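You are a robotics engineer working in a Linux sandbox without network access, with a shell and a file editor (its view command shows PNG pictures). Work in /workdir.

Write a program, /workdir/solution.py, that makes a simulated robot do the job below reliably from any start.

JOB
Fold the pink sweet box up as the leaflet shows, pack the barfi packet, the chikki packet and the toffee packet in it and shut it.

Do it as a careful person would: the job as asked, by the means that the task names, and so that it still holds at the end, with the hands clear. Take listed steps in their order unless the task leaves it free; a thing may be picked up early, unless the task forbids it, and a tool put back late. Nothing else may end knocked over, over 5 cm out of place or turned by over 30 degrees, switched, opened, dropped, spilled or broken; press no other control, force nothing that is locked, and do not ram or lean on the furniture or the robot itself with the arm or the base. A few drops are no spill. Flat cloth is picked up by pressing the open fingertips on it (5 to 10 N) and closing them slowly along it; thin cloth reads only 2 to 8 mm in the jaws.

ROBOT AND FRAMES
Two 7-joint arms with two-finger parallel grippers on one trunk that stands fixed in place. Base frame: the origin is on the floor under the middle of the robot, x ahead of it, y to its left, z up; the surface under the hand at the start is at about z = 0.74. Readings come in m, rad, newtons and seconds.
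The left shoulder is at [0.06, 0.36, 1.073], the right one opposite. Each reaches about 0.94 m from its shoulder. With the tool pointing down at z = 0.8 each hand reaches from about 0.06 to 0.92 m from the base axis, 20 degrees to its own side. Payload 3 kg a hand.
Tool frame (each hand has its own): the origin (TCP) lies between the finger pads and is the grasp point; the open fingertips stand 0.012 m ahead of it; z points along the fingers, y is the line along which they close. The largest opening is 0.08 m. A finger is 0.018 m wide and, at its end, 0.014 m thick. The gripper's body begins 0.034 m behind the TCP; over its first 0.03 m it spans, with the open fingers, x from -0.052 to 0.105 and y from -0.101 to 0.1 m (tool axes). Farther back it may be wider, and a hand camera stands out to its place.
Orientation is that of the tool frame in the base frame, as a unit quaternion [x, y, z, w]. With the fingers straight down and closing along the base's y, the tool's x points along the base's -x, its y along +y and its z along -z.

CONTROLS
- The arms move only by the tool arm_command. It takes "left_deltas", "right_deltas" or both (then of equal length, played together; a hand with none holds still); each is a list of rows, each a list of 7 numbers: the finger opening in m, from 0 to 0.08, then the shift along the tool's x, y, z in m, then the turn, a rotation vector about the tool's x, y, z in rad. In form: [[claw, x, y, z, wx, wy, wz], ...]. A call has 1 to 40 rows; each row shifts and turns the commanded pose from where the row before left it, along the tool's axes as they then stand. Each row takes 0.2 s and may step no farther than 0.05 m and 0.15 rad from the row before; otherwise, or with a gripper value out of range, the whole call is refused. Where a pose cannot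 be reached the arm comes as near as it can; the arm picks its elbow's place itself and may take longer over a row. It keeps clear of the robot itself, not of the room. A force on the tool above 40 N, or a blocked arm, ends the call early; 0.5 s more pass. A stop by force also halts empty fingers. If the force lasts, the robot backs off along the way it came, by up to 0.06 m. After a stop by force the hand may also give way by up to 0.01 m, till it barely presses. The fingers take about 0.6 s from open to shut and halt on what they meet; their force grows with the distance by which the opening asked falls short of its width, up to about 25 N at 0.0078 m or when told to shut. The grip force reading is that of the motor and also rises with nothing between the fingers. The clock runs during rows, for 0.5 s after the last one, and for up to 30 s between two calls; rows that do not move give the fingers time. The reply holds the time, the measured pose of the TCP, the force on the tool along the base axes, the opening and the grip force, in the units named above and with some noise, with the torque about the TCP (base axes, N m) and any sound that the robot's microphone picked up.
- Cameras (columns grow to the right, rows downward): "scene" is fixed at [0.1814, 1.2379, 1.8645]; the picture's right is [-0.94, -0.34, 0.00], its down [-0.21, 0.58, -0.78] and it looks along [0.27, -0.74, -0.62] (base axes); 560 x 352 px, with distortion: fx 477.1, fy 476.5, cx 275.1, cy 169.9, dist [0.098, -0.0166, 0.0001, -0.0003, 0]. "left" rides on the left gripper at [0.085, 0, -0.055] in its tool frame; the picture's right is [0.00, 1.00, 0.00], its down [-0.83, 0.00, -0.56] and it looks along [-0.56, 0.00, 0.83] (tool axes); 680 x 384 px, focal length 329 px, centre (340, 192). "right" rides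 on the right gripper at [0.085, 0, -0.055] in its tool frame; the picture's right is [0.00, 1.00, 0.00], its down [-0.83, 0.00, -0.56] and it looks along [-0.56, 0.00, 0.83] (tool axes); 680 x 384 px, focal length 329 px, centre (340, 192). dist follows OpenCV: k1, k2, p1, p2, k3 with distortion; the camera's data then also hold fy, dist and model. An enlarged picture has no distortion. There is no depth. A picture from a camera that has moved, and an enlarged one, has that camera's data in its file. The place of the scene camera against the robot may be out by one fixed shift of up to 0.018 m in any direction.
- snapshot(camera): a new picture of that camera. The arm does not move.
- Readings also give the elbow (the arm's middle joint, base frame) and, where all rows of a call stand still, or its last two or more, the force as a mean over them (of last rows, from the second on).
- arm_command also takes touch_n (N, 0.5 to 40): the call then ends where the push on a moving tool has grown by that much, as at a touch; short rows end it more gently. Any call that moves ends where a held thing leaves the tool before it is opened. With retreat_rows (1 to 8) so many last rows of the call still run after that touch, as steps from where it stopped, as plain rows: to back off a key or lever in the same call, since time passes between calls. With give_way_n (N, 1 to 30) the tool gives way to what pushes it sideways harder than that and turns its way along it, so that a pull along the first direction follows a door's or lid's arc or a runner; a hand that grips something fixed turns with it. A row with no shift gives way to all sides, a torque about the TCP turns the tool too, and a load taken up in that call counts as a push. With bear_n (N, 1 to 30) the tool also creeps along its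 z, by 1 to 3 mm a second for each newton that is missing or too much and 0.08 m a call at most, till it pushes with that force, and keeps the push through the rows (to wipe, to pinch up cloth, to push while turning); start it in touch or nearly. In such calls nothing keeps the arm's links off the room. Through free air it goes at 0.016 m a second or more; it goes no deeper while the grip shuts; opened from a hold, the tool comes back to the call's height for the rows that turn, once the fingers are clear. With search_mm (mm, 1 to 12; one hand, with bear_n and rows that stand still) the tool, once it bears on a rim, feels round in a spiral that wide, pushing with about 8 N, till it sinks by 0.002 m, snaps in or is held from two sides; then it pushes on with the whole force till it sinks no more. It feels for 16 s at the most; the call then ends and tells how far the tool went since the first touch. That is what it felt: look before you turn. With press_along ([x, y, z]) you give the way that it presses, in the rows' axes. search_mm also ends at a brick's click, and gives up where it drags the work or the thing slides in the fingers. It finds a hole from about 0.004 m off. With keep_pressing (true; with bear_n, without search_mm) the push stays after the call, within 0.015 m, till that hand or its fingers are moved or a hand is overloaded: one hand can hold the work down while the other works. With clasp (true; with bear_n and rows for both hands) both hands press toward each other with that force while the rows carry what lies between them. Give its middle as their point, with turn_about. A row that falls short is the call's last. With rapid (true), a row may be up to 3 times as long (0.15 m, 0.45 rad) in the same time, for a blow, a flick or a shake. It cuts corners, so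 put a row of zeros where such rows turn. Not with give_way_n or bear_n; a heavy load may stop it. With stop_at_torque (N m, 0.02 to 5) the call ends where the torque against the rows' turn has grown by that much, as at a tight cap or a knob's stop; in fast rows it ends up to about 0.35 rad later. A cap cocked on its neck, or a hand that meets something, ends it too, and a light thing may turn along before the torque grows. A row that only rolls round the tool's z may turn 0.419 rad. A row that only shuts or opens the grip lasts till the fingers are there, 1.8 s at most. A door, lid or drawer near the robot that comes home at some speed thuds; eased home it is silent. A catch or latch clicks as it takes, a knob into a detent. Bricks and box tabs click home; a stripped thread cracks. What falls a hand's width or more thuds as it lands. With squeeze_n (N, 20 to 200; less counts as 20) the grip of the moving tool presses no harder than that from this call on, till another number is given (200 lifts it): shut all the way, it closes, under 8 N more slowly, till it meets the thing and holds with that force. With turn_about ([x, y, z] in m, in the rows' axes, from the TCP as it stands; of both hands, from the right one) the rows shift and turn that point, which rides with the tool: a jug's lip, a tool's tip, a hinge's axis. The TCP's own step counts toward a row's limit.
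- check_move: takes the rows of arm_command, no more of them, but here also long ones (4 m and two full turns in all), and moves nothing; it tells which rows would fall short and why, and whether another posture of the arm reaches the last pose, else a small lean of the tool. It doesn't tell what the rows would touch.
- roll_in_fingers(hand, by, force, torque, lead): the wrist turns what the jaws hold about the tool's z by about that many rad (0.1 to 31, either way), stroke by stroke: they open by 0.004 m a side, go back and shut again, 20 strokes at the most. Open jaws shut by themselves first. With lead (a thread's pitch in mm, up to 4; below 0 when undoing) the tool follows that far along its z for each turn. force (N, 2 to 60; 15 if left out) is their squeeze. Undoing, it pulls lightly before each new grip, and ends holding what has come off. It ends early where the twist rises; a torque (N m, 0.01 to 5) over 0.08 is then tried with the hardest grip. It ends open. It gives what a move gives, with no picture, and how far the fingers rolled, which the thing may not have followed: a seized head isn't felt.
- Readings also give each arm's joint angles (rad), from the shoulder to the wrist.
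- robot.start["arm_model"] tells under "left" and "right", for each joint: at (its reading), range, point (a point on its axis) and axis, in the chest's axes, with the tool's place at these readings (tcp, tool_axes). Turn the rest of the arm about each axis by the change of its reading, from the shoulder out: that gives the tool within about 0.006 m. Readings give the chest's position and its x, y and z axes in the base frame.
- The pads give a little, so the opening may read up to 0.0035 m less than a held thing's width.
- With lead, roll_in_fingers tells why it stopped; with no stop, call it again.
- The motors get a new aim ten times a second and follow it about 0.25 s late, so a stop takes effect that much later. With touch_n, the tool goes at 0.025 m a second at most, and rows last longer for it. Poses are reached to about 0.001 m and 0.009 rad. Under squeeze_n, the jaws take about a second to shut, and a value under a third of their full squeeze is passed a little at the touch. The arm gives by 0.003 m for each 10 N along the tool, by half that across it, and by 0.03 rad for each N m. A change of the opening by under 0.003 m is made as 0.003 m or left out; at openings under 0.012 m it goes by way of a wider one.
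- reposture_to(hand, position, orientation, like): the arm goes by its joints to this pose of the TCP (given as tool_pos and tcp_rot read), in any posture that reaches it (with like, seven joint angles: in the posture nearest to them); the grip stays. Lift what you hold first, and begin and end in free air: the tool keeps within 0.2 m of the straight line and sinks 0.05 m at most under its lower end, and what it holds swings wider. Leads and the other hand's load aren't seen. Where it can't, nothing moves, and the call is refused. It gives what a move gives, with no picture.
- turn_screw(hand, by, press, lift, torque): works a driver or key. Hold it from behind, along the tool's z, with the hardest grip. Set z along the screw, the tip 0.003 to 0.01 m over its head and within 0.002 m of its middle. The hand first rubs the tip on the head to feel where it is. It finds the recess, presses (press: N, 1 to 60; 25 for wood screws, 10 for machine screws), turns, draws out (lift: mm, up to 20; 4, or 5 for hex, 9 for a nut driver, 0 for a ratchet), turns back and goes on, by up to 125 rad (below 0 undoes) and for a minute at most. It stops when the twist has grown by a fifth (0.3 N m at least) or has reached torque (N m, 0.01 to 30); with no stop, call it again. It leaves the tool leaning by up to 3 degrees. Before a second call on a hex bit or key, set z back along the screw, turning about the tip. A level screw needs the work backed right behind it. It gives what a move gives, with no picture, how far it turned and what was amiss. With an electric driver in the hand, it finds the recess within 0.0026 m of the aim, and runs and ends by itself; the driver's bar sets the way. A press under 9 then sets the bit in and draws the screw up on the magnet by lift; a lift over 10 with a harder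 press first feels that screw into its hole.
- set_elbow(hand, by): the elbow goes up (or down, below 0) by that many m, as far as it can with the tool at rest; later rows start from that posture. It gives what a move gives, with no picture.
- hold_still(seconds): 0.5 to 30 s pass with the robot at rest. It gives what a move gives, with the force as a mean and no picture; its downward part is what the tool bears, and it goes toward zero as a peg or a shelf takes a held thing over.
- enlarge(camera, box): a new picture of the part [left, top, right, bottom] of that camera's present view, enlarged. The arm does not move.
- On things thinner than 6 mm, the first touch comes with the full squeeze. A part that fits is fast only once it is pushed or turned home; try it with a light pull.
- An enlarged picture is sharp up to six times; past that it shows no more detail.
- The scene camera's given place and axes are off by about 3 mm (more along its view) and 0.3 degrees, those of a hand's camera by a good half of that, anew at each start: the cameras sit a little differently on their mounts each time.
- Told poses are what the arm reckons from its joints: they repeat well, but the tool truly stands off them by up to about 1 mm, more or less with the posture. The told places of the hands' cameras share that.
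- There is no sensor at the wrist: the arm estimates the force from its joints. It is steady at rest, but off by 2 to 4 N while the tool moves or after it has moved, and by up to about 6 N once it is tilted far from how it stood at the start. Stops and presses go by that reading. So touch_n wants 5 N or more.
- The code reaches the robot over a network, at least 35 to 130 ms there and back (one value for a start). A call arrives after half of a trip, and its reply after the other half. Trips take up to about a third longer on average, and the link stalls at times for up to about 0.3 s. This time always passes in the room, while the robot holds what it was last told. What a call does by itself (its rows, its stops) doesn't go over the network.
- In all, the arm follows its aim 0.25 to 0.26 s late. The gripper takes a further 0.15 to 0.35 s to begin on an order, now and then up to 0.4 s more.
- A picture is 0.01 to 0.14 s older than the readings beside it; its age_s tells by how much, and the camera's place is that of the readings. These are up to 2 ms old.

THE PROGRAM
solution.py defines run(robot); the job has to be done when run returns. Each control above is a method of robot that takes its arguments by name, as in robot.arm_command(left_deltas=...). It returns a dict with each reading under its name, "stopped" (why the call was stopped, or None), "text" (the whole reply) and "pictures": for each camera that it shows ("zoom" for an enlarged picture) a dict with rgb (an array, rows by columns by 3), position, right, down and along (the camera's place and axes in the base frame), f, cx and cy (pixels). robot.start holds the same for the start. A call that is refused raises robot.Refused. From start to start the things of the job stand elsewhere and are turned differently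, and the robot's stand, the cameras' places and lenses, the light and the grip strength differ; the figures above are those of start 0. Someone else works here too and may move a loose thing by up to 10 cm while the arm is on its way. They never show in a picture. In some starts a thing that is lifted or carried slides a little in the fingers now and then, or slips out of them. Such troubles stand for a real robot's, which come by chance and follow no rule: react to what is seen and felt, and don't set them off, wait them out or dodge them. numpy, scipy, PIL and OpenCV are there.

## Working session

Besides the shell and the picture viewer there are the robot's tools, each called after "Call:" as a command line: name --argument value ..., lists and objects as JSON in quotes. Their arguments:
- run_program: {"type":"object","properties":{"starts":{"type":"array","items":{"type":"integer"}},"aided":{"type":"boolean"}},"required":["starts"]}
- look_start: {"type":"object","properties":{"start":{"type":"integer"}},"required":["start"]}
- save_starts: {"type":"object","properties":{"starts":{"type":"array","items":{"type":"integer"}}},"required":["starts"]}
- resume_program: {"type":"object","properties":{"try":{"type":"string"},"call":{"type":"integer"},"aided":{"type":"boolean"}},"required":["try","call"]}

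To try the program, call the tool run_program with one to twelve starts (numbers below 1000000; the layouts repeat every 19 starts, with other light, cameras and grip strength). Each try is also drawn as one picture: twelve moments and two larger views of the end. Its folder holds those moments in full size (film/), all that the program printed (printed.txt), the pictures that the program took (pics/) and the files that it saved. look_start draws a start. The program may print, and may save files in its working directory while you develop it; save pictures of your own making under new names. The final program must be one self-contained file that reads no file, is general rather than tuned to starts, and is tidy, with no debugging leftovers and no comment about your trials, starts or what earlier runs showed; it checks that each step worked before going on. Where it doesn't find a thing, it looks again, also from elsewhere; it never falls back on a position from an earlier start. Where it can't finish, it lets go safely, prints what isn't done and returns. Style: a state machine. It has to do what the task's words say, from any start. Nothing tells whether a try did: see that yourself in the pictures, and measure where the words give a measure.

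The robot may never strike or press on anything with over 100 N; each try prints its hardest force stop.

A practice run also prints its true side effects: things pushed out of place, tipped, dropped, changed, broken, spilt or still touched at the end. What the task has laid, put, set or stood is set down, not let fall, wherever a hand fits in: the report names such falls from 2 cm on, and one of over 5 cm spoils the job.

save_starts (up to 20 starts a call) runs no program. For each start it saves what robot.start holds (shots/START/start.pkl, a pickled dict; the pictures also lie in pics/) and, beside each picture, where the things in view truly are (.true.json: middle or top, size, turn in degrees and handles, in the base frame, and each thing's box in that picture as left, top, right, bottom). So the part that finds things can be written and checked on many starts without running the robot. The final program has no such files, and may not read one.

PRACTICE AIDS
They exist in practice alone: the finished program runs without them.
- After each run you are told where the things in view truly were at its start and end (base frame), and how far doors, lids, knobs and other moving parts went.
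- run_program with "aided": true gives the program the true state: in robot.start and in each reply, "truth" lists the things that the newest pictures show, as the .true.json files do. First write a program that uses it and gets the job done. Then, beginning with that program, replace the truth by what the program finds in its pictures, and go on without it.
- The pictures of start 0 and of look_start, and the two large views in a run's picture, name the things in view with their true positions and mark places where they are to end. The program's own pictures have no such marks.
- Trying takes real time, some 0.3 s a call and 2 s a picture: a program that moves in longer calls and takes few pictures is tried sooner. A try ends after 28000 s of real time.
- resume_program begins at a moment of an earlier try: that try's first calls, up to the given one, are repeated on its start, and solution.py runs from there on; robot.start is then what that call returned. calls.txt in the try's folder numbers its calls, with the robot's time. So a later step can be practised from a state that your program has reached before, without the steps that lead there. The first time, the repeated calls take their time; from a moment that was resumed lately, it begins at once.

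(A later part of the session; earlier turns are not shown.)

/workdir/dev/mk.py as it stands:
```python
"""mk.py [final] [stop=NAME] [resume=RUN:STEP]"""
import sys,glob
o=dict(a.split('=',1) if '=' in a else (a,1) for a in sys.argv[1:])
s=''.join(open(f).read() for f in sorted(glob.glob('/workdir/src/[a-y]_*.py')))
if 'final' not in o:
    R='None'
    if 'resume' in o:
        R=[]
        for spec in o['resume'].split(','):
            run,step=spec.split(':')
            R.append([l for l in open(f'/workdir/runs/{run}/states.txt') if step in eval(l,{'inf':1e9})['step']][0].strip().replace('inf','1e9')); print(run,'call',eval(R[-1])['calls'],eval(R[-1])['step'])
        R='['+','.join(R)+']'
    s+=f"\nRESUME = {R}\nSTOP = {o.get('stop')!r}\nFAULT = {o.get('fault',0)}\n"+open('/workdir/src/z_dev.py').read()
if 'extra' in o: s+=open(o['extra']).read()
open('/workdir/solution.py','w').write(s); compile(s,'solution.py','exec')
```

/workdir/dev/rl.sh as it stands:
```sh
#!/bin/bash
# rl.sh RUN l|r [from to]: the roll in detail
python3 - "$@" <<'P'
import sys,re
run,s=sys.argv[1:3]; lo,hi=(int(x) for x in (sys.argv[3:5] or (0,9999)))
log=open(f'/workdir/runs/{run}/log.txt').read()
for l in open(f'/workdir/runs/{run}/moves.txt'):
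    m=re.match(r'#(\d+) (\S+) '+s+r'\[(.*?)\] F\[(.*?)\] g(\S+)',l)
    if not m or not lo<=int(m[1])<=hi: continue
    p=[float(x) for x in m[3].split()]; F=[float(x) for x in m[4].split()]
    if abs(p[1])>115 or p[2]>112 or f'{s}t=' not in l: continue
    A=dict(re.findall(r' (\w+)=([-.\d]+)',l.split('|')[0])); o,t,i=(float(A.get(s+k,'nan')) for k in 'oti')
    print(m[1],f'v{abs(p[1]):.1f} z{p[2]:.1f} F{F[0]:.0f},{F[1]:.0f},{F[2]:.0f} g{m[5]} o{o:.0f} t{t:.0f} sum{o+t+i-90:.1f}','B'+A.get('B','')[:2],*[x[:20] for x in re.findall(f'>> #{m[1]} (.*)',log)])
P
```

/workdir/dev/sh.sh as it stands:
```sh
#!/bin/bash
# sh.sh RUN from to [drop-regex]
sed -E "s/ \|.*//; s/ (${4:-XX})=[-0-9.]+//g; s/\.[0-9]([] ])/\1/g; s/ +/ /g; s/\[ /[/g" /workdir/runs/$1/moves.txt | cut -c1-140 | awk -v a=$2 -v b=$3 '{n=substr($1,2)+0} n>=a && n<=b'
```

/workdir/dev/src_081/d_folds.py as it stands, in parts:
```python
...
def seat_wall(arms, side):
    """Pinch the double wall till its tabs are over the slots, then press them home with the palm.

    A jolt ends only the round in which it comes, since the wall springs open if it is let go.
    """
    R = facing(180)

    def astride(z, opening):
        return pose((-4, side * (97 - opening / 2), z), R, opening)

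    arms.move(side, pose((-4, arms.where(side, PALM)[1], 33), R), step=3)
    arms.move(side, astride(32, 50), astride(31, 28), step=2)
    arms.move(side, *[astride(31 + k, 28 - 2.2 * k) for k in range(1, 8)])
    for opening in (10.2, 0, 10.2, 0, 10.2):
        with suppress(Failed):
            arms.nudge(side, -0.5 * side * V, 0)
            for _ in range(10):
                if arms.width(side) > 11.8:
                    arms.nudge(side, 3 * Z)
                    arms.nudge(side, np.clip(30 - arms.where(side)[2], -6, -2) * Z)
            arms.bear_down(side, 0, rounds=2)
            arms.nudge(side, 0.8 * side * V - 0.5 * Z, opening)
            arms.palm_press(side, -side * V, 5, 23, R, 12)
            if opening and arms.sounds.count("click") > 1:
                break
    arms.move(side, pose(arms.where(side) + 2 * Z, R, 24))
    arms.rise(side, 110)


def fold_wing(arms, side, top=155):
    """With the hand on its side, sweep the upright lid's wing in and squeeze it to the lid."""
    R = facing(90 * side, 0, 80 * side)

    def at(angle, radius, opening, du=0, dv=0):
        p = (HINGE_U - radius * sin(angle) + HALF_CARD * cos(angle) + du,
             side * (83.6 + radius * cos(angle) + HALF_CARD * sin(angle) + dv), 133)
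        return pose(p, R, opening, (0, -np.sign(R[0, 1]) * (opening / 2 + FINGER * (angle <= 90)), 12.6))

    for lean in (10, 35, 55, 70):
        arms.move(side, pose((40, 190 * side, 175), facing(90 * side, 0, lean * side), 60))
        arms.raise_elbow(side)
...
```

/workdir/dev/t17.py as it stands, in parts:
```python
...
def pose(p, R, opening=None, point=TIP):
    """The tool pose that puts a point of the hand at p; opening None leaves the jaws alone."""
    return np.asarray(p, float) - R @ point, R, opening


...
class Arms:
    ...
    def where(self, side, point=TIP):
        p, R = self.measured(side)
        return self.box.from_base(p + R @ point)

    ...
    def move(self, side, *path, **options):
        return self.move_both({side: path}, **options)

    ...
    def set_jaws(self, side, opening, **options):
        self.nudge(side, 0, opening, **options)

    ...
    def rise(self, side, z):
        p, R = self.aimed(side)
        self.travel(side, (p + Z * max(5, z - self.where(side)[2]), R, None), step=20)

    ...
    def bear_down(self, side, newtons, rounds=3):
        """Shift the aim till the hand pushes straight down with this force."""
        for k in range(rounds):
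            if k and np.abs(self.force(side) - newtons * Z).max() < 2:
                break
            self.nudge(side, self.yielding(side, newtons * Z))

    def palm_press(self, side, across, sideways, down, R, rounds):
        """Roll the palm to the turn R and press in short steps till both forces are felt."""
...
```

Call:
resume_program --try "081_start307" --call 318 --aided true

```text
start 307: the program ran to its end; ended at 560 s after 8 calls; force stops 0; side effects: sweet box front is still touched; sweet box left roll is still touched; picture: runs/085_start307/film.png
truly, at the start (base frame, m): pink sweet box middle [0.527, 0.127, 0.741], turned -86.0 degrees; barfi packet middle [0.584, -0.203, 0.758], turned -175.0 degrees; pink sweet box inside top [0.531, 0.128, 0.743], turned -86.0 degrees; chikki packet middle [0.592, -0.287, 0.758], turned -175.0 degrees; toffee packet middle [0.599, -0.372, 0.758], turned -175.0 degrees; pink sweet box back wall middle [0.617, 0.133, 0.741], turned to -0.0 degrees (shut 90.0, open 0.0); sweets board middle [0.592, -0.287, 0.745], turned -175.0 degrees; pink sweet box right back ear middle [0.622, 0.019, 0.741], turned to 0.0 degrees (shut 90.0, open 0.0); pink sweet box right outer wall middle [0.536, -0.001, 0.741], turned to -0.0 degrees (shut 90.0, open 0.0); pink sweet box lid middle [0.704, 0.139, 0.741], turned to -0.0 degrees (shut 90.0, open 0.0); pink sweet box front wall middle [0.438, 0.122, 0.741], turned to 0.0 degrees (shut 90.0, open 0.0); pink sweet box left back ear middle [0.608, 0.247, 0.741], turned to 0.0 degrees (shut 90.0, open 0.0); pink sweet box right wall top middle [0.538, -0.04, 0.741], turned to 0.0 degrees (shut 90.0, open 0.0); pink sweet box right lid wing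 middle [0.711, 0.031, 0.741], turned to 0.0 degrees (shut 90.0, open 0.0); pink sweet box left outer wall middle [0.519, 0.256, 0.741], turned to -0.0 degrees (shut 90.0, open 0.0); pink sweet box right front ear middle [0.447, 0.008, 0.741], turned to -0.0 degrees (shut 90.0, open 0.0)
truly, at the end (base frame, m): pink sweet box middle [0.581, 0.176, 0.742], turned -89.0 degrees; pink sweet box left outer wall middle [0.58, 0.27, 0.777], turned to 89.6 degrees (shut 90.0, open 0.0); pink sweet box left inner wall middle [0.58, 0.263, 0.777], turned to 89.6 degrees (shut 90.0, open 0.0); pink sweet box left front ear middle [0.55, 0.266, 0.776], turned to 89.5 degrees (shut 90.0, open 0.0); pink sweet box left wall top middle [0.58, 0.267, 0.812], turned to 90.7 degrees (shut 90.0, open 0.0); pink sweet box left back ear middle [0.611, 0.267, 0.776], turned to 89.5 degrees (shut 90.0, open 0.0); pink sweet box right front ear middle [0.552, 0.085, 0.776], turned to 87.5 degrees (shut 90.0, open 0.0); pink sweet box front wall middle [0.527, 0.176, 0.777], turned to 89.7 degrees (shut 90.0, open 0.0); pink sweet box right back ear middle [0.613, 0.085, 0.777], turned to 85.9 degrees (shut 90.0, open 0.0); pink sweet box right outer wall middle [0.582, 0.047, 0.742], turned to 0.6 degrees (shut 90.0, open 0.0); pink sweet box left lid wing middle [0.637, 0.285, 0.864], turned to 1.3 degrees (shut 90.0, open 0.0); pink sweet box back wall middle [0.636, 0.177, 0.777], turned to 88.0 degrees (shut 90.0, open 0.0); pink sweet box right lid wing middle [0.64, 0.069, 0.865], turned to -1.3 degrees (shut 90.0, open 0.0); pink sweet box lid middle [0.638, 0.177, 0.865], turned to 0.6 degrees (shut 90.0, open 0.0); pink sweet box tuck flap middle [0.64, 0.177, 0.949], turned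 to 0.7 degrees (shut 90.0, open 0.0); sweet box leaflet middle [0.941, 0.141, 0.873], turned -85.0 degrees
truly, parts that move: pink sweet box back wall turns from 90 (shut) to 0 (open) degrees: -0 at the start, -0 to 88 on the way, 88 at the end; pink sweet box right back ear turns from 90 (shut) to 0 (open) degrees: 0 at the start, 0 to 85.9 on the way, 85.9 at the end; pink sweet box right outer wall turns from 90 (shut) to 0 (open) degrees: -0 at the start, -0 to 0.6 on the way, 0.6 at the end; pink sweet box lid turns from 90 (shut) to 0 (open) degrees: -0 at the start, -0 to 0.6 on the way, 0.6 at the end; pink sweet box front wall turns from 90 (shut) to 0 (open) degrees: 0 at the start, 0 to 89.8 on the way, 89.7 at the end; pink sweet box left back ear turns from 90 (shut) to 0 (open) degrees: 0 at the start, 0 to 89.5 on the way, 89.5 at the end; pink sweet box right wall top turns from 90 (shut) to 0 (open) degrees: 0 at the start, 0 to 0 on the way, 0 at the end; pink sweet box right lid wing turns from 90 (shut) to 0 (open) degrees: 0 at the start, -1.3 to 0 on the way, -1.3 at the end
start [-7.3 89.7 28.6] [-3. -7. 25.] 10.5 [ 2.  5. -2.] [89.6, 82.0, 97.6] 86.9  [ 0.2 -0.6 -0.9]
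open [-7.2 89.7 28.8] [ 1.  1. -1.] 16.4 [-1. -1. -2.] [89.7, 81.3, 98.1] 88.0  [ 0.2 -0.6 -0.8]
wait [-7.2 89.5 28.8] [ 1.  1. -1.] 16.4 [-1. -1. -2.] [89.7, 81.3, 98.1] 88.0  [ 0.2 -0.6 -0.8]
press 23 [-7.4 89.4 27.8] [ 5. -7. 28.] 16.4 [ 2.  2. -3.] [89.6, 90.7, 89.6] 88.0  [ 0.1 -0.5 -0.9]
press 23 [-7.4 89.3 27.8] [-1. -4. 30.] 16.4 [ 2.  2. -3.] [89.6, 90.7, 89.6] 88.0  [ 0.1 -0.6 -0.9]
press 26 [-7.4 89.3 27.8] [-0. -4. 28.] 16.4 [ 2.  2. -3.] [89.6, 90.7, 89.6] 88.0  [ 0.1 -0.5 -0.9]
press 26 [-7.4 88.9 27.8] [-2. -1. 31.] 16.4 [ 2.  2. -3.] [89.6, 90.7, 89.6] 88.0  [-0.1 -0.6 -0.9]
press 29 [-7.5 89.  27.8] [ 2. -2. 29.] 16.4 [ 2.  1. -3.] [89.6, 90.7, 89.6] 88.0  [-0.1 -0.5 -0.9]
press 29 [-7.4 89.  27.8] [ 1. -2. 32.] 16.4 [ 2.  2. -3.] [89.6, 90.7, 89.6] 88.0  [-0.1 -0.6 -0.9]
```

```bash
cd /workdir; cp solution.py dev/t17.py; cp dev/final_081.py solution.py
```

```text
(no output)
```

```bash
cd /workdir; bash dev/sh.sh 082_start203 208 268 "rfe|rbe|lfe|lbe|lw|rw|L|T|F"; grep -h "force on the tool passed" runs/0[6-8]*/log.txt | grep -v FAKE | cut -c1-120 | sort | uniq -c | sort -rn | head -30
```

```text
#209 382 r[-54 -61. 43] F[-0 -0 13] g2 B=87 true[-1 0. ] 0.1
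#210 383 l[9 200 230] F[-0 -0 1] g80 B=87 true[-1 0. ] 0.1
#212 387 l[-0 270. 169] F[-2. 0 -0] g65 B=87 true[-1 0] 0.1
#213 389 l[-0 296 14] F[-1. -0 0] g65 B=87 true[-1 0] 0.2
#214 390 l[-0 296 5] F[-5 -0 5] g64 B=87 true[-1 0] 0.1
#215 391 l[-0 296 5] F[-2 -0 3] g65 B=87 true[-1 0] 0.1
#216 392 l[-0 290 6] F[-2 1 1] g64 B=87 true[-1 0] 0.0
#217 394 l[-0 285 6] F[-3 6 2. ] g63 B=87 true[-1 0] 0.1
#218 398 l[-0 242 89] F[-1 0 1] g64 B=86 li=20 lt=42 true[-1 -0] 0.1
#219 400 l[-0 277 70] F[-0 0 -0] g65 B=86 li=5 lt=16 true[-1 -0] 0.1
#220 402 l[-3 296 5] F[-1 -0 0] g65 B=86 li=5 lt=16 true[-1 -0] 0.1
#221 404 l[-3 272 25] F[0 0 0] g65 B=86 li=9 lo=1 lt=23 true[-1 -0] 0.1
#222 409 l[-3 131 76] F[2 0 1] g65 li=18 lo=48 lt=63 true[-1 -0] 0.1
#223 412 l[-3 68 61. ] F[0 0 1] g80 B=86 li=15 lo=83 lt=72 true[-1 -0] 0.1
#224 413 l[-3 67 44] F[-0 -0 1] g80 B=86 li=16 lo=86 lt=87 true[-1 -0] 0.0
#225 415 l[-3 67 35] F[-0 -0 2] g80 touch B=86 li=18 lo=86 lt=92 true[-1 -0] 0.1
#226 416 l[-3 66 35] F[0 0 8] g80 B=86 li=16 lo=87 lt=93 true[-1 -0] 0.1
#227 416 l[-3 65 35] F[1 0 13] g80 B=86 li=15 lo=88 lt=94 true[-1 -0] 0.2
#228 417 l[-3 63 35] F[-0 0 16] g80 B=86 li=13 lo=90 lt=94 true[-1 -0] 0.2
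#229 418 l[-3 63 35] F[-1 4 16] g80 B=86 li=13 lo=90 lt=94 true[-1 -0] 0.2
#230 419 l[-3 68 32] F[-2 2 14] g80 B=86 li=16 lo=90 lt=98 true[-1 -0] 0.1
#231 420 l[-3 68. 32] F[0 2 15] g80 B=86 li=16 lo=90 lt=98 true[-1 -0] 0.2
#232 421 l[-3 73. 29] F[1 2 16] g80 B=86 li=23 lo=90 lt=99 true[-1 -0] 0.1
#233 422 l[-3 73. 29] F[1 2 19] g80 B=86 li=23 lo=90 lt=98 true[-1 -0] 0.1
#234 423 l[-3 77 28] F[-4 1 21] g80 B=86 li=30 lo=90 lt=99 true[-1 -0] 0.1
#235 424 l[-3 81 27. ] F[-0 0 20] g80 B=86 li=35 lo=90 lt=99 true[-1 -0] 0.1
#236 425 l[-3 81 27. ] F[0 -0 22] g80 B=86 li=35 lo=90 lt=99 true[-1 -0] 0.1
#238 432 l[-4 84. 32] F[-1 -1 -0] g80 B=86 li=34 lo=90 lt=98 true[-0 -0] 0.2
#239 435 l[-4 82 30] F[-2. -2 1] g28 touch B=86 li=58 lo=90 lt=99 true[-0 0] 0.2
#240 436 l[-4 83 30] F[-2 -2 0] g28 B=86 li=59 lo=90 lt=99 true[-0 0] 0.1
#241 438 l[-4. 89 38] F[-2. -5 0] g15 B=86 li=94 lo=89 lt=76 true[-0 2] 0.3
#242 439 l[-3 90 37] F[-0 -2 -1] g9 touch B=86 li=105 lo=89 lt=75 true[-0 1] 0.3
#243 440 l[-3 90 38. ] F[-0 -2 -1] g9 B=86 li=105 lo=89 lt=75 true[-0 1] 0.3
#244 441 l[-3 90 37] F[-0 0 -1] g9 B=86 li=105 lo=89 lt=75 true[-0 0] 0.4
#245 442 l[-3 90 37] F[-0 -0 -1. ] g9 B=86 li=105 lo=89 lt=75 true[-0 0] 0.3
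#246 443 l[-5 91 35] F[0 -4. 0] g9 B=86 li=104 lo=89 lt=76 true[-2 2] 0.7
#247 444 l[-7 92 34] F[0 -4 2] g9 B=86 li=103 lo=89 lt=76 true[-3. 2] 0.9
#248 444 l[-7 92 33] F[1 -5 6] g9 B=86 li=103 lo=89 lt=76 true[-3 2] 1.0
#249 445 l[-7 92 33] F[4. -6 10] g9 B=86 li=103 lo=89 lt=76 true[-3 2] 1.0
#250 446 l[-7 92 33] F[1 -6. 17] g9 B=86 li=103 lo=89 lt=76 true[-3 2] 1.0
#251 447 l[-7 92 33] F[-0 -5 22] g9 B=86 li=103 lo=89 lt=76 true[-3 2] 1.0
#252 448 l[-7 92 33] F[-0 -7 26] g9 B=86 li=103 lo=89 lt=77 true[-3 2] 1.0
#253 449 l[-7 92 33] F[-0 -7. 26] g9 B=86 li=102 lo=89 lt=77 true[-3 2] 0.9
#254 450 l[-8 92 33] F[2 -3 4] g9 B=86 li=102 lo=89 lt=78 true[-3 2] 1.0
#255 451 l[-7 91 34. ] F[1 -1 2] g9 B=86 li=102 lo=89 lt=78 true[-3 1] 1.1
#256 452 l[-9 91 32] F[-1 -3 0] g10 B=87 li=99 lo=89 lt=80 true[-0 1] 0.3
#257 453 l[-10 92 30] F[0 -3 2] g10 B=87 li=99 lo=89 lt=81 true[-1 1] 0.3
#258 454 l[-12 92 29. ] F[0 -4 1] g11 B=87 li=99 lo=89 lt=81 true[-2. 2] 0.7
#259 455 l[-13 93. 28] F[1. -4 6] g11 B=87 li=99 lo=89 lt=81 true[-2 2] 1.0
#260 456 l[-13 93 28] F[1 -6 11] g11 B=87 li=99 lo=89 lt=81 true[-2 2] 1.0
#261 456 l[-13 93 28] F[3 -7 14] g11 B=87 li=98 lo=89 lt=81 true[-2 2] 0.9
#262 457 l[-13. 93. 27] F[1 -5 17] g10 B=88 li=90 lo=89 lt=89 true[-2 2] 0.9
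#263 458 l[-13. 93 27. ] F[-2 -7. 24] g10 B=88 li=90 lo=89 lt=90 true[-2 2] 0.8
#264 460 l[-13 93 29] F[-0 0 -0] g23 B=88 li=90 lo=89 lt=89 true[-0 0] 0.2
#265 461 l[-12 93 110] F[-1 0. -1] g23 li=90 lo=89 lt=89 true[-0 0] 0.2
#266 463 l[-9 180 150] F[-0 -1 -0] g23 B=88 lo=89 lt=89 true[-0 0] 0.2
#267 466 l[11 200 230] F[-0 -0 -0] g80 B=88 true[-0 0] 0.2
      2 !! pack the toffee packet: a move was stopped: stopped in row 2 (right hand): the force on the tool passed its limit at 
      2    >> #242 stopped in row 1 (right hand): the force on the tool passed its limit at 40 N (the readings are from after th
      1 !! roll the left wall: a move was stopped: stopped in row 4 (left hand): the force on the tool passed its limit at 48 N 
      1 !! roll the left wall: a move was stopped: stopped in row 4 (left hand): the force on the tool passed its limit at 43 N 
      1 !! roll the left wall: a move was stopped: stopped in row 1 (right hand): the force on the tool passed its limit at 40 N
      1 !! roll the left wall: a move was stopped: stopped in row 1 (left hand): the force on the tool passed its limit at 41 N 
      1    >> #813 stopped in row 4 (left hand): the force on the tool passed its limit at 43 N (the readings are from after the
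      1    >> #655 stopped in row 2 (right hand): the force on the tool passed its limit at 40 N (the readings are from after th
      1    >> #531 stopped in row 2 (right hand): the force on the tool passed its limit at 40 N (the readings are from after th
      1    >> #471 stopped in row 1 (left hand): the force on the tool passed its limit at 41 N (the readings are from after the
      1    >> #461 stopped in row 4 (left hand): the force on the tool passed its limit at 48 N (the readings are from after the
      1    >> #295 stopped in row 3 (left hand): the force on the tool passed its limit at 40 N (the readings are from after the
```

```bash
cd /workdir; python3 - <<'P'
f='src/d_folds.py'; s=open(f).read()
old='''            if opening and arms.sounds.count("click") > 1:
                break
    arms.move(side, pose(arms.where(side) + 2 * Z, R, 24))
    arms.rise(side, 110)
'''
new='''            if opening and arms.sounds.count("click") > 1:
                break
    if "click" in arms.sounds:
        press_tabs_home(arms, side, R)
    arms.move(side, pose(arms.where(side) + 2 * Z, R, 24))
    arms.rise(side, 110)


def press_tabs_home(arms, side, R):
    """Tabs click before they are all the way in: press once more, with the jaws clear of the wall."""
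    for _ in range(2):
        with suppress(Failed):
            arms.bear_down(side, 0, rounds=2)
            arms.set_jaws(side, 16)
            arms.palm_press(side, -side * V, -2, 25, R, 10)
            return
'''
assert s.count(old)==1; s=s.replace(old,new)
old2='"""Pinch the double wall till its tabs are over the slots, then press them home with the palm.'
assert s.count(old2)==1; s=s.replace(old2,'"""Pinch the double wall till its tabs are over the slots, then press them in with the palm.')
open(f,'w').write(s)
P
python3 dev/mk.py "stop=fold the right wing" "resume=082_start307:roll the left,082_start302:roll the left,082_start300:roll the left,082_start203:roll the left,082_start211:roll the left"
```

```text
082_start307 call 210 roll the left wall
082_start302 call 206 roll the left wall
082_start300 call 208 roll the left wall
082_start203 call 206 roll the left wall
082_start211 call 207 roll the left wall
```

Call:
resume_program --try "082_start307" --call 210 --aided true

```text
start 307: the program ran to its end; ended at 592 s after 151 calls; force stops 0; side effects: none; picture: runs/086_start307/film.png
truly, at the start (base frame, m): pink sweet box middle [0.527, 0.127, 0.741], turned -86.0 degrees; barfi packet middle [0.584, -0.203, 0.758], turned -175.0 degrees; pink sweet box inside top [0.531, 0.128, 0.743], turned -86.0 degrees; chikki packet middle [0.592, -0.287, 0.758], turned -175.0 degrees; toffee packet middle [0.599, -0.372, 0.758], turned -175.0 degrees; pink sweet box back wall middle [0.617, 0.133, 0.741], turned to -0.0 degrees (shut 90.0, open 0.0); sweets board middle [0.592, -0.287, 0.745], turned -175.0 degrees; pink sweet box right back ear middle [0.622, 0.019, 0.741], turned to 0.0 degrees (shut 90.0, open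 0.0); pink sweet box right outer wall middle [0.536, -0.001, 0.741], turned to -0.0 degrees (shut 90.0, open 0.0); pink sweet box lid middle [0.704, 0.139, 0.741], turned to -0.0 degrees (shut 90.0, open 0.0); pink sweet box front wall middle [0.438, 0.122, 0.741], turned to 0.0 degrees (shut 90.0, open 0.0); pink sweet box left back ear middle [0.608, 0.247, 0.741], turned to 0.0 degrees (shut 90.0, open 0.0); pink sweet box right wall top middle [0.538, -0.04, 0.741], turned to 0.0 degrees (shut 90.0, open 0.0); pink sweet box right lid wing middle [0.711, 0.031, 0.741], turned to 0.0 degrees (shut 90.0, open 0.0); pink sweet box left outer wall middle [0.519, 0.256, 0.741], turned to -0.0 degrees (shut 90.0, open 0.0); pink sweet box right front ear middle [0.447, 0.008, 0.741], turned to -0.0 degrees (shut 90.0, open 0.0)
truly, at the end (base frame, m): pink sweet box middle [0.584, 0.266, 0.741], turned -90.0 degrees; pink sweet box inside top [0.588, 0.266, 0.743], turned -90.0 degrees; toffee packet middle [0.599, -0.372, 0.758], turned -175.0 degrees; pink sweet box right lid wing middle [0.64, 0.157, 0.864], turned to -1.3 degrees (shut 90.0, open 0.0); pink sweet box left lid wing middle [0.638, 0.374, 0.864], turned to 1.3 degrees (shut 90.0, open 0.0); pink sweet box right wall top middle [0.584, 0.175, 0.813], turned to 89.8 degrees (shut 90.0, open 0.0); pink sweet box left wall top middle [0.584, 0.356, 0.813], turned to 90.0 degrees (shut 90.0, open 0.0); pink sweet box tuck flap middle [0.638, 0.266, 0.949], turned to 0.7 degrees (shut 90.0, open 0.0); pink sweet box right outer wall middle [0.584, 0.172, 0.777], turned to 89.6 degrees (shut 90.0, open 0.0); pink sweet box left outer wall middle [0.584, 0.359, 0.777], turned to 89.6 degrees (shut 90.0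, open 0.0); pink sweet box right inner wall middle [0.584, 0.179, 0.778], turned to 89.6 degrees (shut 90.0, open 0.0); pink sweet box right back ear middle [0.615, 0.175, 0.776], turned to 89.5 degrees (shut 90.0, open 0.0); pink sweet box lid middle [0.639, 0.266, 0.865], turned to 0.7 degrees (shut 90.0, open 0.0); pink sweet box left inner wall middle [0.584, 0.352, 0.778], turned to 89.5 degrees (shut 90.0, open 0.0); pink sweet box right front ear middle [0.554, 0.175, 0.776], turned to 89.5 degrees (shut 90.0, open 0.0); pink sweet box left back ear middle [0.615, 0.356, 0.776], turned to 89.5 degrees (shut 90.0, open 0.0)
truly, parts that move: pink sweet box back wall turns from 90 (shut) to 0 (open) degrees: -0 at the start, -0 to 148.3 on the way, 89.4 at the end; pink sweet box right back ear turns from 90 (shut) to 0 (open) degrees: 0 at the start, -27.8 to 147 on the way, 89.5 at the end; pink sweet box right outer wall turns from 90 (shut) to 0 (open) degrees: -0 at the start, -0 to 90.4 on the way, 89.6 at the end; pink sweet box lid turns from 90 (shut) to 0 (open) degrees: -0 at the start, -0.5 to 9 on the way, 0.7 at the end; pink sweet box front wall turns from 90 (shut) to 0 (open) degrees: 0 at the start, 0 to 140.6 on the way, 90.1 at the end; pink sweet box left back ear turns from 90 (shut) to 0 (open) degrees: 0 at the start, -27.8 to 145.2 on the way, 89.5 at the end; pink sweet box right wall top turns from 90 (shut) to 0 (open) degrees: 0 at the start, -0.3 to 99.3 on the way, 89.8 at the end; pink sweet box right lid wing turns from 90 (shut) to 0 (open) degrees: 0 at the start, -1.7 to 0 on the way, -1.3 at the end
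The box is packed and shut.
```

Call:
resume_program --try "082_start211" --call 207 --aided true

```text
start 211: the program ran to its end; ended at 632 s after 195 calls; force stops 0; side effects: none; picture: runs/087_start211/film.png
truly, at the start (base frame, m): pink sweet box middle [0.531, 0.116, 0.741], turned -90.0 degrees; barfi packet middle [0.737, -0.143, 0.758], turned 172.0 degrees; pink sweet box inside top [0.535, 0.116, 0.743], turned -90.0 degrees; chikki packet middle [0.726, -0.227, 0.758], turned 172.0 degrees; toffee packet middle [0.714, -0.311, 0.758], turned 172.0 degrees; pink sweet box left back ear middle [0.619, 0.23, 0.741], turned to 0.0 degrees (shut 90.0, open 0.0); pink sweet box left outer wall middle [0.531, 0.245, 0.741], turned to -0.0 degrees (shut 90.0, open 0.0); pink sweet box left wall top middle [0.531, 0.284, 0.741], turned to 0.0 degrees (shut 90.0, open 0.0); pink sweet box back wall middle [0.621, 0.116, 0.741], turned to -0.0 degrees (shut 90.0, open 0.0); pink sweet box left inner wall middle [0.531, 0.322, 0.741], turned to 0.0 degrees (shut 90.0, open 0.0); pink sweet box left lid wing middle [0.708, 0.225, 0.741], turned to 0.0 degrees (shut 90.0, open 0.0); pink sweet box left front ear middle [0.443, 0.229, 0.741], turned to -0.0 degrees (shut 90.0, open 0.0); pink sweet box lid middle [0.709, 0.116, 0.741], turned to -0.0 degrees (shut 90.0, open 0.0); pink sweet box front wall middle [0.442, 0.116, 0.741], turned to -0.0 degrees (shut 90.0, open 0.0); pink sweet box right inner wall middle [0.532, -0.09, 0.741], turned to 0.0 degrees (shut 90.0, open 0.0); pink sweet box right wall top middle [0.532, -0.052, 0.741], turned to 0.0 degrees (shut 90.0, open 0.0)
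truly, at the end (base frame, m): pink sweet box middle [0.584, 0.264, 0.741], turned -90.0 degrees; barfi packet middle [0.737, -0.143, 0.758], turned 172.0 degrees; pink sweet box inside top [0.588, 0.264, 0.743], turned -90.0 degrees; chikki packet middle [0.726, -0.227, 0.758], turned 172.0 degrees; toffee packet middle [0.714, -0.311, 0.758], turned 172.0 degrees; pink sweet box right lid wing middle [0.639, 0.156, 0.864], turned to -1.3 degrees (shut 90.0, open 0.0); pink sweet box left lid wing middle [0.638, 0.372, 0.864], turned to 1.2 degrees (shut 90.0, open 0.0); pink sweet box right wall top middle [0.584, 0.174, 0.813], turned to 89.0 degrees (shut 90.0, open 0.0); pink sweet box left wall top middle [0.584, 0.354, 0.813], turned to 89.5 degrees (shut 90.0, open 0.0); pink sweet box tuck flap middle [0.638, 0.264, 0.949], turned to 0.7 degrees (shut 90.0, open 0.0); pink sweet box right outer wall middle [0.584, 0.17, 0.777], turned to 89.6 degrees (shut 90.0, open 0.0); pink sweet box left outer wall middle [0.584, 0.357, 0.777], turned to 89.6 degrees (shut 90.0, open 0.0); pink sweet box right inner wall middle [0.584, 0.177, 0.778], turned to 90.4 degrees (shut 90.0, open 0.0); pink sweet box right back ear middle [0.614, 0.174, 0.776], turned to 89.5 degrees (shut 90.0, open 0.0); pink sweet box lid middle [0.639, 0.264, 0.865], turned to 0.7 degrees (shut 90.0, open 0.0); pink sweet box left inner wall middle [0.584, 0.35, 0.778], turned to 90.0 degrees (shut 90.0, open 0.0)
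truly, parts that move: pink sweet box left back ear turns from 90 (shut) to 0 (open) degrees: 0 at the start, -27.8 to 149.3 on the way, 89.5 at the end; pink sweet box left outer wall turns from 90 (shut) to 0 (open) degrees: -0 at the start, -0 to 90.4 on the way, 89.6 at the end; pink sweet box left wall top turns from 90 (shut) to 0 (open) degrees: 0 at the start, 0 to 99.3 on the way, 89.5 at the end; pink sweet box back wall turns from 90 (shut) to 0 (open) degrees: -0 at the start, -0 to 147.9 on the way, 89.4 at the end; pink sweet box left inner wall turns from 90 (shut) to 0 (open) degrees: 0 at the start, 0 to 109.6 on the way, 90 at the end; pink sweet box left lid wing turns from 90 (shut) to 0 (open) degrees: 0 at the start, -1.3 to 5 on the way, 1.2 at the end; pink sweet box left front ear turns from 90 (shut) to 0 (open) degrees: -0 at the start, -11.1 to 147.9 on the way, 89.5 at the end; pink sweet box lid turns from 90 (shut) to 0 (open) degrees: -0 at the start, -0.6 to 9.1 on the way, 0.7 at the end
The box is packed and shut.
```

```bash
cd /workdir; cp dev/final_081.py solution.py; for r in $(ls -d runs/08[6-9]* | xargs -n1 basename); do echo "## $r"; grep -E '!!|stopped' runs/$r/log.txt | cut -c1-120; bash dev/rl.sh $r l | tail -16; echo; bash dev/rl.sh $r r | tail -16; done
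```

```text
## 086_start307
   >> #247 stopped in row 9 (left hand): the held thing left the tool; the commanded pose is now the measured one
   >> #323 stopped in row 13 (right hand): the held thing left the tool; the commanded pose is now the measured one
!! The box is packed and shut.
267 v91.0 z27.0 F3,-0,9 g15.8 o90 t90 sum179.0 B88
268 v90.5 z27.0 F3,0,16 g15.8 o90 t90 sum179.4 B88
269 v90.5 z27.0 F2,-0,21 g15.8 o90 t90 sum179.3 B88
270 v90.4 z26.8 F-1,-0,27 g15.8 o90 t90 sum179.7 B88
271 v90.6 z29.1 F1,-0,-2 g23.7 o90 t90 sum179.1 B88
272 v90.9 z109.7 F1,-0,-2 g23.7 o90 t90 sum179.1 B
285 v62.3 z109.8 F1,-1,-1 g44.5 o90 t90 sum179.1 B88
288 v62.4 z46.0 F1,0,0 g44.5 o90 t90 sum179.1 B88
289 v62.4 z46.3 F0,0,-1 g2.9 o90 t90 sum179.1 B88
290 v62.4 z46.9 F0,0,-2 g2.9 o90 t90 sum179.1 B88
291 v62.5 z46.3 F2,-1,-2 g2.9 o90 t90 sum179.1 B88
292 v62.4 z46.2 F2,-1,-2 g2.9 o90 t90 sum179.1 B88
293 v62.7 z46.7 F1,-0,-1 g2.9 o90 t90 sum179.1 B88
294 v62.7 z46.4 F-1,-0,11 g2.9 o90 t90 sum179.1 B88
356 v61.8 z45.8 F0,1,1 g2.9 o90 t90 sum179.1 B89
357 v61.7 z44.7 F2,1,-1 g29.8 o90 t90 sum179.1 B89

336 v91.7 z28.7 F6,6,9 g10.5 o90 t82 sum180.0 B
337 v91.7 z27.9 F3,6,14 g10.5 o90 t90 sum180.0 B
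338 v91.6 z27.8 F1,4,17 g10.5 o90 t90 sum180.0 B
339 v91.5 z27.8 F2,6,21 g10.5 o90 t90 sum179.8 B
340 v91.5 z27.8 F1,7,24 g10.5 o90 t90 sum179.8 B
341 v91.7 z27.8 F-2,3,12 g10.5 o90 t90 sum180.0 B
342 v91.7 z27.9 F-1,3,4 g10.5 o90 t90 sum180.0 B
343 v90.7 z28.1 F1,2,-0 g15.5 o90 t90 sum179.2 B
344 v90.8 z27.8 F5,3,8 g15.5 o90 t90 sum179.0 B
345 v90.0 z27.8 F3,1,12 g15.5 o90 t90 sum179.7 B
346 v89.7 z27.8 F1,-2,17 g15.5 o90 t90 sum179.8 B
347 v89.6 z27.8 F2,-2,20 g15.5 o90 t90 sum179.8 B
348 v89.5 z27.8 F0,-2,25 g15.5 o90 t90 sum179.8 B
349 v89.5 z27.8 F2,-1,26 g15.5 o90 t90 sum179.8 B
350 v89.8 z30.1 F2,-1,-1 g23.5 o90 t90 sum179.0 B
351 v89.8 z109.8 F1,-0,-2 g23.5 o90 t90 sum179.0 B
## 087_start211
   >> #238 stopped in row 14 (left hand): the held thing left the tool; the commanded pose is now the measured one
   >> #347 stopped in row 14 (right hand): the held thing left the tool; the commanded pose is now the measured one
!! The box is packed and shut.
292 v92.4 z27.9 F3,1,14 g16.1 o90 t90 sum180.1 B88
293 v92.8 z27.9 F2,-0,19 g16.1 o90 t90 sum179.7 B88
294 v92.5 z27.8 F1,0,24 g16.1 o90 t90 sum180.0 B88
295 v92.3 z27.8 F0,0,27 g16.1 o90 t90 sum180.3 B88
296 v92.8 z29.9 F-0,-1,0 g23.9 o90 t90 sum179.0 B88
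297 v92.2 z109.2 F0,1,-2 g23.9 o90 t90 sum179.0 B
310 v61.5 z110.2 F-0,-0,0 g44.6 o90 t90 sum179.0 B88
313 v63.0 z45.9 F-0,-1,0 g44.6 o90 t90 sum179.0 B88
314 v62.7 z46.4 F-1,-1,-0 g3.0 o90 t90 sum179.0 B88
315 v62.8 z46.4 F-1,-1,-1 g3.0 o90 t90 sum179.0 B88
316 v63.2 z46.6 F0,-2,-0 g3.0 o90 t90 sum179.0 B88
317 v63.1 z46.6 F0,-2,-0 g3.0 o90 t90 sum179.0 B88
318 v63.1 z46.6 F0,-2,-0 g3.0 o90 t90 sum179.0 B88
319 v62.8 z46.2 F-1,-2,11 g3.0 o90 t90 sum179.0 B88
397 v61.8 z45.5 F-0,-0,0 g3.0 o90 t90 sum179.1 B89
398 v61.8 z45.5 F-0,-0,0 g29.9 o90 t90 sum179.1 B89

377 v93.9 z27.8 F2,5,14 g10.8 o90 t89 sum179.9 B
378 v94.0 z27.8 F4,7,16 g10.8 o90 t90 sum180.0 B
379 v93.9 z27.8 F1,4,22 g10.8 o90 t90 sum180.0 B
380 v93.9 z27.8 F0,5,24 g10.8 o90 t90 sum180.0 B
381 v94.1 z27.8 F2,7,10 g11.0 o90 t90 sum180.0 B
382 v94.0 z27.8 F-2,1,5 g11.0 o90 t90 sum180.1 B
383 v93.4 z27.8 F-1,0,-1 g15.9 o90 t90 sum179.8 B
384 v93.4 z27.8 F0,2,9 g15.9 o90 t90 sum179.6 B
385 v93.3 z27.8 F4,1,12 g15.9 o90 t90 sum179.6 B
386 v92.4 z27.7 F2,-2,15 g15.9 o90 t90 sum180.3 B
387 v92.3 z27.7 F2,0,19 g15.9 o90 t90 sum180.3 B
388 v92.2 z27.7 F1,-1,23 g15.9 o90 t90 sum180.3 B
389 v92.0 z27.7 F-1,-4,26 g15.9 o90 t90 sum180.4 B
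390 v92.1 z27.7 F1,-1,27 g15.9 o90 t90 sum180.4 B
391 v91.5 z30.0 F-1,1,-2 g23.7 o90 t89 sum179.3 B
392 v91.7 z109.6 F-1,-1,-1 g23.7 o90 t89 sum179.0 B
```

```bash
cd /workdir; python3 dev/mk.py final; cp solution.py dev/final_088.py; cp -r src dev/src_088; diff dev/final_081.py solution.py; grep -n -E "open\(|pickle|truth|json" solution.py
```

```text
929c929
<     """Pinch the double wall till its tabs are over the slots, then press them home with the palm.
---
>     """Pinch the double wall till its tabs are over the slots, then press them in with the palm.
952a953,954
>     if "click" in arms.sounds:
>         press_tabs_home(arms, side, R)
954a957,966
> 
> 
> def press_tabs_home(arms, side, R):
>     """Tabs click before they are all the way in: press once more, with the jaws clear of the wall."""
>     for _ in range(2):
>         with suppress(Failed):
>             arms.bear_down(side, 0, rounds=2)
>             arms.set_jaws(side, 16)
>             arms.palm_press(side, -side * V, -2, 25, R, 10)
>             return
```

Call:
run_program --starts '[310,311,312,313,314,315,316,317,318,319,320,321]'

```text
start 310: the program ran to its end; ended at 948 s after 563 calls; force stops 0; side effects: none; picture: runs/088_start310/film.png
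truly, at the start (base frame, m): pink sweet box middle [0.612, 0.23, 0.741], turned -43.0 degrees; barfi packet middle [0.692, -0.379, 0.758], turned 15.0 degrees; pink sweet box inside top [0.615, 0.233, 0.743], turned -43.0 degrees; chikki packet middle [0.67, -0.297, 0.758], turned 15.0 degrees; toffee packet middle [0.648, -0.215, 0.758], turned 15.0 degrees; pink sweet box right outer wall middle [0.706, 0.141, 0.741], turned to -0.0 degrees (shut 90.0, open 0.0); pink sweet box right front ear middle [0.635, 0.088, 0.741], turned to -0.0 degrees (shut 90.0, open 0.0); pink sweet box right wall top middle [0.734, 0.114, 0.741], turned to 0.0 degrees (shut 90.0, open 0.0); pink sweet box right back ear middle [0.756, 0.216, 0.741], turned to 0.0 degrees (shut 90.0, open 0.0); pink sweet box front wall middle [0.551, 0.165, 0.741], turned to 0.0 degrees (shut 90.0, open 0.0); pink sweet box back wall middle [0.674, 0.295, 0.741], turned to -0.0 degrees (shut 90.0, open 0.0); pink sweet box right inner wall middle [0.762, 0.088, 0.741], turned to 0.0 degrees (shut 90.0, open 0.0); sweets board middle [0.67, -0.297, 0.745], turned 15.0 degrees; pink sweet box right lid wing middle [0.813, 0.284, 0.741], turned to 0.0 degrees (shut 90.0, open 0.0); pink sweet box lid middle [0.734, 0.359, 0.741], turned to -0.0 degrees (shut 90.0, open 0.0); pink sweet box left outer wall middle [0.519, 0.319, 0.741], turned to -0.0 degrees (shut 90.0, open 0.0)
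truly, at the end (base frame, m): pink sweet box right wall top middle [0.56, 0.07, 0.813], turned to 89.5 degrees (shut 90.0, open 0.0); pink sweet box left wall top middle [0.542, 0.25, 0.813], turned to 90.1 degrees (shut 90.0, open 0.0); pink sweet box right lid wing middle [0.561, 0.079, 0.784], turned to 90.2 degrees (shut 90.0, open 0.0); pink sweet box right outer wall middle [0.56, 0.067, 0.777], turned to 89.6 degrees (shut 90.0, open 0.0); pink sweet box left lid wing middle [0.545, 0.242, 0.784], turned to 89.3 degrees (shut 90.0, open 0.0); pink sweet box right inner wall middle [0.559, 0.074, 0.778], turned to 89.9 degrees (shut 90.0, open 0.0); pink sweet box left outer wall middle [0.542, 0.253, 0.777], turned to 89.6 degrees (shut 90.0, open 0.0); pink sweet box left inner wall middle [0.543, 0.246, 0.778], turned to 89.3 degrees (shut 90.0, open 0.0); pink sweet box lid middle [0.551, 0.16, 0.81], turned to 91.3 degrees (shut 90.0, open 0.0); pink sweet box back wall middle [0.604, 0.165, 0.777], turned to 91.0 degrees (shut 90.0, open 0.0); pink sweet box tuck flap middle [0.5, 0.155, 0.776], turned to 88.3 degrees (shut 90.0, open 0.0); pink sweet box front wall middle [0.497, 0.155, 0.777], turned to 89.3 degrees (shut 90.0, open 0.0); sweets board middle [0.67, -0.297, 0.745], turned 15.0 degrees; sweet box leaflet middle [0.97, 0.044, 0.873], turned -105.0 degrees
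truly, parts that move: pink sweet box right outer wall turns from 90 (shut) to 0 (open) degrees: -0 at the start, -0.1 to 90.4 on the way, 89.6 at the end; pink sweet box right front ear turns from 90 (shut) to 0 (open) degrees: -0 at the start, -13.8 to 148.4 on the way, 89.5 at the end; pink sweet box right wall top turns from 90 (shut) to 0 (open) degrees: 0 at the start, -0.3 to 99.3 on the way, 89.5 at the end; pink sweet box right back ear turns from 90 (shut) to 0 (open) degrees: 0 at the start, -28.6 to 148.5 on the way, 89.5 at the end; pink sweet box front wall turns from 90 (shut) to 0 (open) degrees: 0 at the start, 0 to 143.1 on the way, 89.3 at the end; pink sweet box back wall turns from 90 (shut) to 0 (open) degrees: -0 at the start, -0 to 148.5 on the way, 91 at the end; pink sweet box right inner wall turns from 90 (shut) to 0 (open) degrees: 0 at the start, 0 to 103.8 on the way, 89.9 at the end; pink sweet box right lid wing turns from 90 (shut) to 0 (open) degrees: 0 at the start, -1.5 to 156.7 on the way, 90.2 at the end
The box is packed and shut.

start 311: the program ran to its end; ended at 914 s after 564 calls; force stops 0; side effects: none; picture: runs/088_start311/film.png
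truly, at the start (base frame, m): pink sweet box middle [0.571, 0.001, 0.741], turned -103.0 degrees; barfi packet middle [0.555, -0.308, 0.758], turned -153.0 degrees; pink sweet box inside top [0.575, 0.0, 0.743], turned -103.0 degrees; chikki packet middle [0.594, -0.384, 0.758], turned -153.0 degrees; toffee packet middle [0.632, -0.46, 0.758], turned -153.0 degrees; sweets board middle [0.594, -0.384, 0.745], turned -153.0 degrees; pink sweet box left outer wall middle [0.6, 0.127, 0.741], turned to -0.0 degrees (shut 90.0, open 0.0); pink sweet box left wall top middle [0.608, 0.165, 0.741], turned to 0.0 degrees (shut 90.0, open 0.0); pink sweet box left front ear middle [0.51, 0.131, 0.741], turned to -0.0 degrees (shut 90.0, open 0.0); pink sweet box left back ear middle [0.682, 0.093, 0.741], turned to 0.0 degrees (shut 90.0, open 0.0); pink sweet box left inner wall middle [0.616, 0.202, 0.741], turned to 0.0 degrees (shut 90.0, open 0.0); pink sweet box right inner wall middle [0.526, -0.2, 0.741], turned to 0.0 degrees (shut 90.0, open 0.0); pink sweet box front wall middle [0.484, 0.021, 0.741], turned to 0.0 degrees (shut 90.0, open 0.0); pink sweet box back wall middle [0.659, -0.018, 0.741], turned to -0.0 degrees (shut 90.0, open 0.0); pink sweet box left lid wing middle [0.768, 0.068, 0.741], turned to 0.0 degrees (shut 90.0, open 0.0); pink sweet box right wall top middle [0.535, -0.163, 0.741], turned to 0.0 degrees (shut 90.0, open 0.0)
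truly, at the end (base frame, m): pink sweet box right wall top middle [0.558, 0.075, 0.813], turned to 89.1 degrees (shut 90.0, open 0.0); pink sweet box left wall top middle [0.543, 0.255, 0.813], turned to 90.2 degrees (shut 90.0, open 0.0); pink sweet box right lid wing middle [0.559, 0.084, 0.784], turned to 90.6 degrees (shut 90.0, open 0.0); pink sweet box right outer wall middle [0.558, 0.072, 0.777], turned to 89.6 degrees (shut 90.0, open 0.0); pink sweet box left lid wing middle [0.546, 0.247, 0.784], turned to 90.0 degrees (shut 90.0, open 0.0); pink sweet box left outer wall middle [0.543, 0.258, 0.777], turned to 89.6 degrees (shut 90.0, open 0.0); pink sweet box right inner wall middle [0.558, 0.079, 0.778], turned to 90.3 degrees (shut 90.0, open 0.0); pink sweet box left inner wall middle [0.544, 0.251, 0.778], turned to 89.2 degrees (shut 90.0, open 0.0); pink sweet box lid middle [0.551, 0.165, 0.81], turned to 91.5 degrees (shut 90.0, open 0.0); pink sweet box back wall middle [0.604, 0.169, 0.777], turned to 91.0 degrees (shut 90.0, open 0.0); pink sweet box front wall middle [0.496, 0.161, 0.777], turned to 89.3 degrees (shut 90.0, open 0.0); pink sweet box tuck flap middle [0.499, 0.161, 0.776], turned to 88.1 degrees (shut 90.0, open 0.0); sweets board middle [0.594, -0.384, 0.745], turned -153.0 degrees; sweet box leaflet middle [0.99, -0.019, 0.873], turned -90.0 degrees
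truly, parts that move: pink sweet box left outer wall turns from 90 (shut) to 0 (open) degrees: -0 at the start, -0 to 90.3 on the way, 89.6 at the end; pink sweet box left wall top turns from 90 (shut) to 0 (open) degrees: 0 at the start, 0 to 99 on the way, 90.2 at the end; pink sweet box left front ear turns from 90 (shut) to 0 (open) degrees: -0 at the start, -9.4 to 145.3 on the way, 89.5 at the end; pink sweet box left back ear turns from 90 (shut) to 0 (open) degrees: 0 at the start, -26 to 147.2 on the way, 89.5 at the end; pink sweet box left inner wall turns from 90 (shut) to 0 (open) degrees: 0 at the start, 0 to 101.2 on the way, 89.2 at the end; pink sweet box right inner wall turns from 90 (shut) to 0 (open) degrees: 0 at the start, 0 to 107.8 on the way, 90.3 at the end; pink sweet box front wall turns from 90 (shut) to 0 (open) degrees: 0 at the start, 0 to 141 on the way, 89.3 at the end; pink sweet box back wall turns from 90 (shut) to 0 (open) degrees: -0 at the start, -0 to 147.3 on the way, 91 at the end
The box is packed and shut.

start 312: the program ran to its end; ended at 922 s after 595 calls; force stops 0; side effects: none; picture: runs/088_start312/film.png
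truly, at the start (base frame, m): pink sweet box middle [0.537, -0.013, 0.741], turned -97.0 degrees; barfi packet middle [0.653, -0.377, 0.758], turned -83.0 degrees; pink sweet box inside top [0.541, -0.014, 0.743], turned -97.0 degrees; chikki packet middle [0.738, -0.366, 0.758], turned -83.0 degrees; toffee packet middle [0.822, -0.355, 0.758], turned -83.0 degrees; pink sweet box left front ear middle [0.463, 0.11, 0.741], turned to -0.0 degrees (shut 90.0, open 0.0); pink sweet box front wall middle [0.448, -0.003, 0.741], turned to -0.0 degrees (shut 90.0, open 0.0); pink sweet box left outer wall middle [0.552, 0.115, 0.741], turned to -0.0 degrees (shut 90.0, open 0.0); pink sweet box left wall top middle [0.556, 0.154, 0.741], turned to 0.0 degrees (shut 90.0, open 0.0); pink sweet box right inner wall middle [0.513, -0.218, 0.741], turned to 0.0 degrees (shut 90.0, open 0.0); pink sweet box left inner wall middle [0.561, 0.191, 0.741], turned to 0.0 degrees (shut 90.0, open 0.0); pink sweet box right wall top middle [0.517, -0.18, 0.741], turned to 0.0 degrees (shut 90.0, open 0.0); pink sweet box left back ear middle [0.638, 0.09, 0.741], turned to 0.0 degrees (shut 90.0, open 0.0); pink sweet box back wall middle [0.626, -0.024, 0.741], turned to -0.0 degrees (shut 90.0, open 0.0); pink sweet box right front ear middle [0.436, -0.116, 0.741], turned to -0.0 degrees (shut 90.0, open 0.0); pink sweet box right outer wall middle [0.522, -0.141, 0.741], turned to -0.0 degrees (shut 90.0, open 0.0)
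truly, at the end (base frame, m): pink sweet box left wall top middle [0.543, 0.255, 0.813], turned to 89.6 degrees (shut 90.0, open 0.0); pink sweet box right wall top middle [0.553, 0.075, 0.813], turned to 88.8 degrees (shut 90.0, open 0.0); pink sweet box left lid wing middle [0.545, 0.247, 0.785], turned to 91.2 degrees (shut 90.0, open 0.0); pink sweet box left outer wall middle [0.543, 0.259, 0.777], turned to 89.6 degrees (shut 90.0, open 0.0); pink sweet box right lid wing middle [0.554, 0.084, 0.785], turned to 90.1 degrees (shut 90.0, open 0.0); pink sweet box right outer wall middle [0.553, 0.072, 0.777], turned to 89.6 degrees (shut 90.0, open 0.0); pink sweet box left inner wall middle [0.543, 0.252, 0.778], turned to 89.8 degrees (shut 90.0, open 0.0); pink sweet box right inner wall middle [0.553, 0.079, 0.778], turned to 90.6 degrees (shut 90.0, open 0.0); pink sweet box lid middle [0.548, 0.165, 0.811], turned to 90.4 degrees (shut 90.0, open 0.0); pink sweet box back wall middle [0.601, 0.168, 0.777], turned to 91.0 degrees (shut 90.0, open 0.0); pink sweet box tuck flap middle [0.497, 0.163, 0.778], turned to 89.3 degrees (shut 90.0, open 0.0); pink sweet box front wall middle [0.494, 0.162, 0.777], turned to 89.3 degrees (shut 90.0, open 0.0); sweets board middle [0.738, -0.366, 0.745], turned -83.0 degrees; sweet box leaflet middle [0.984, -0.012, 0.873], turned -88.0 degrees
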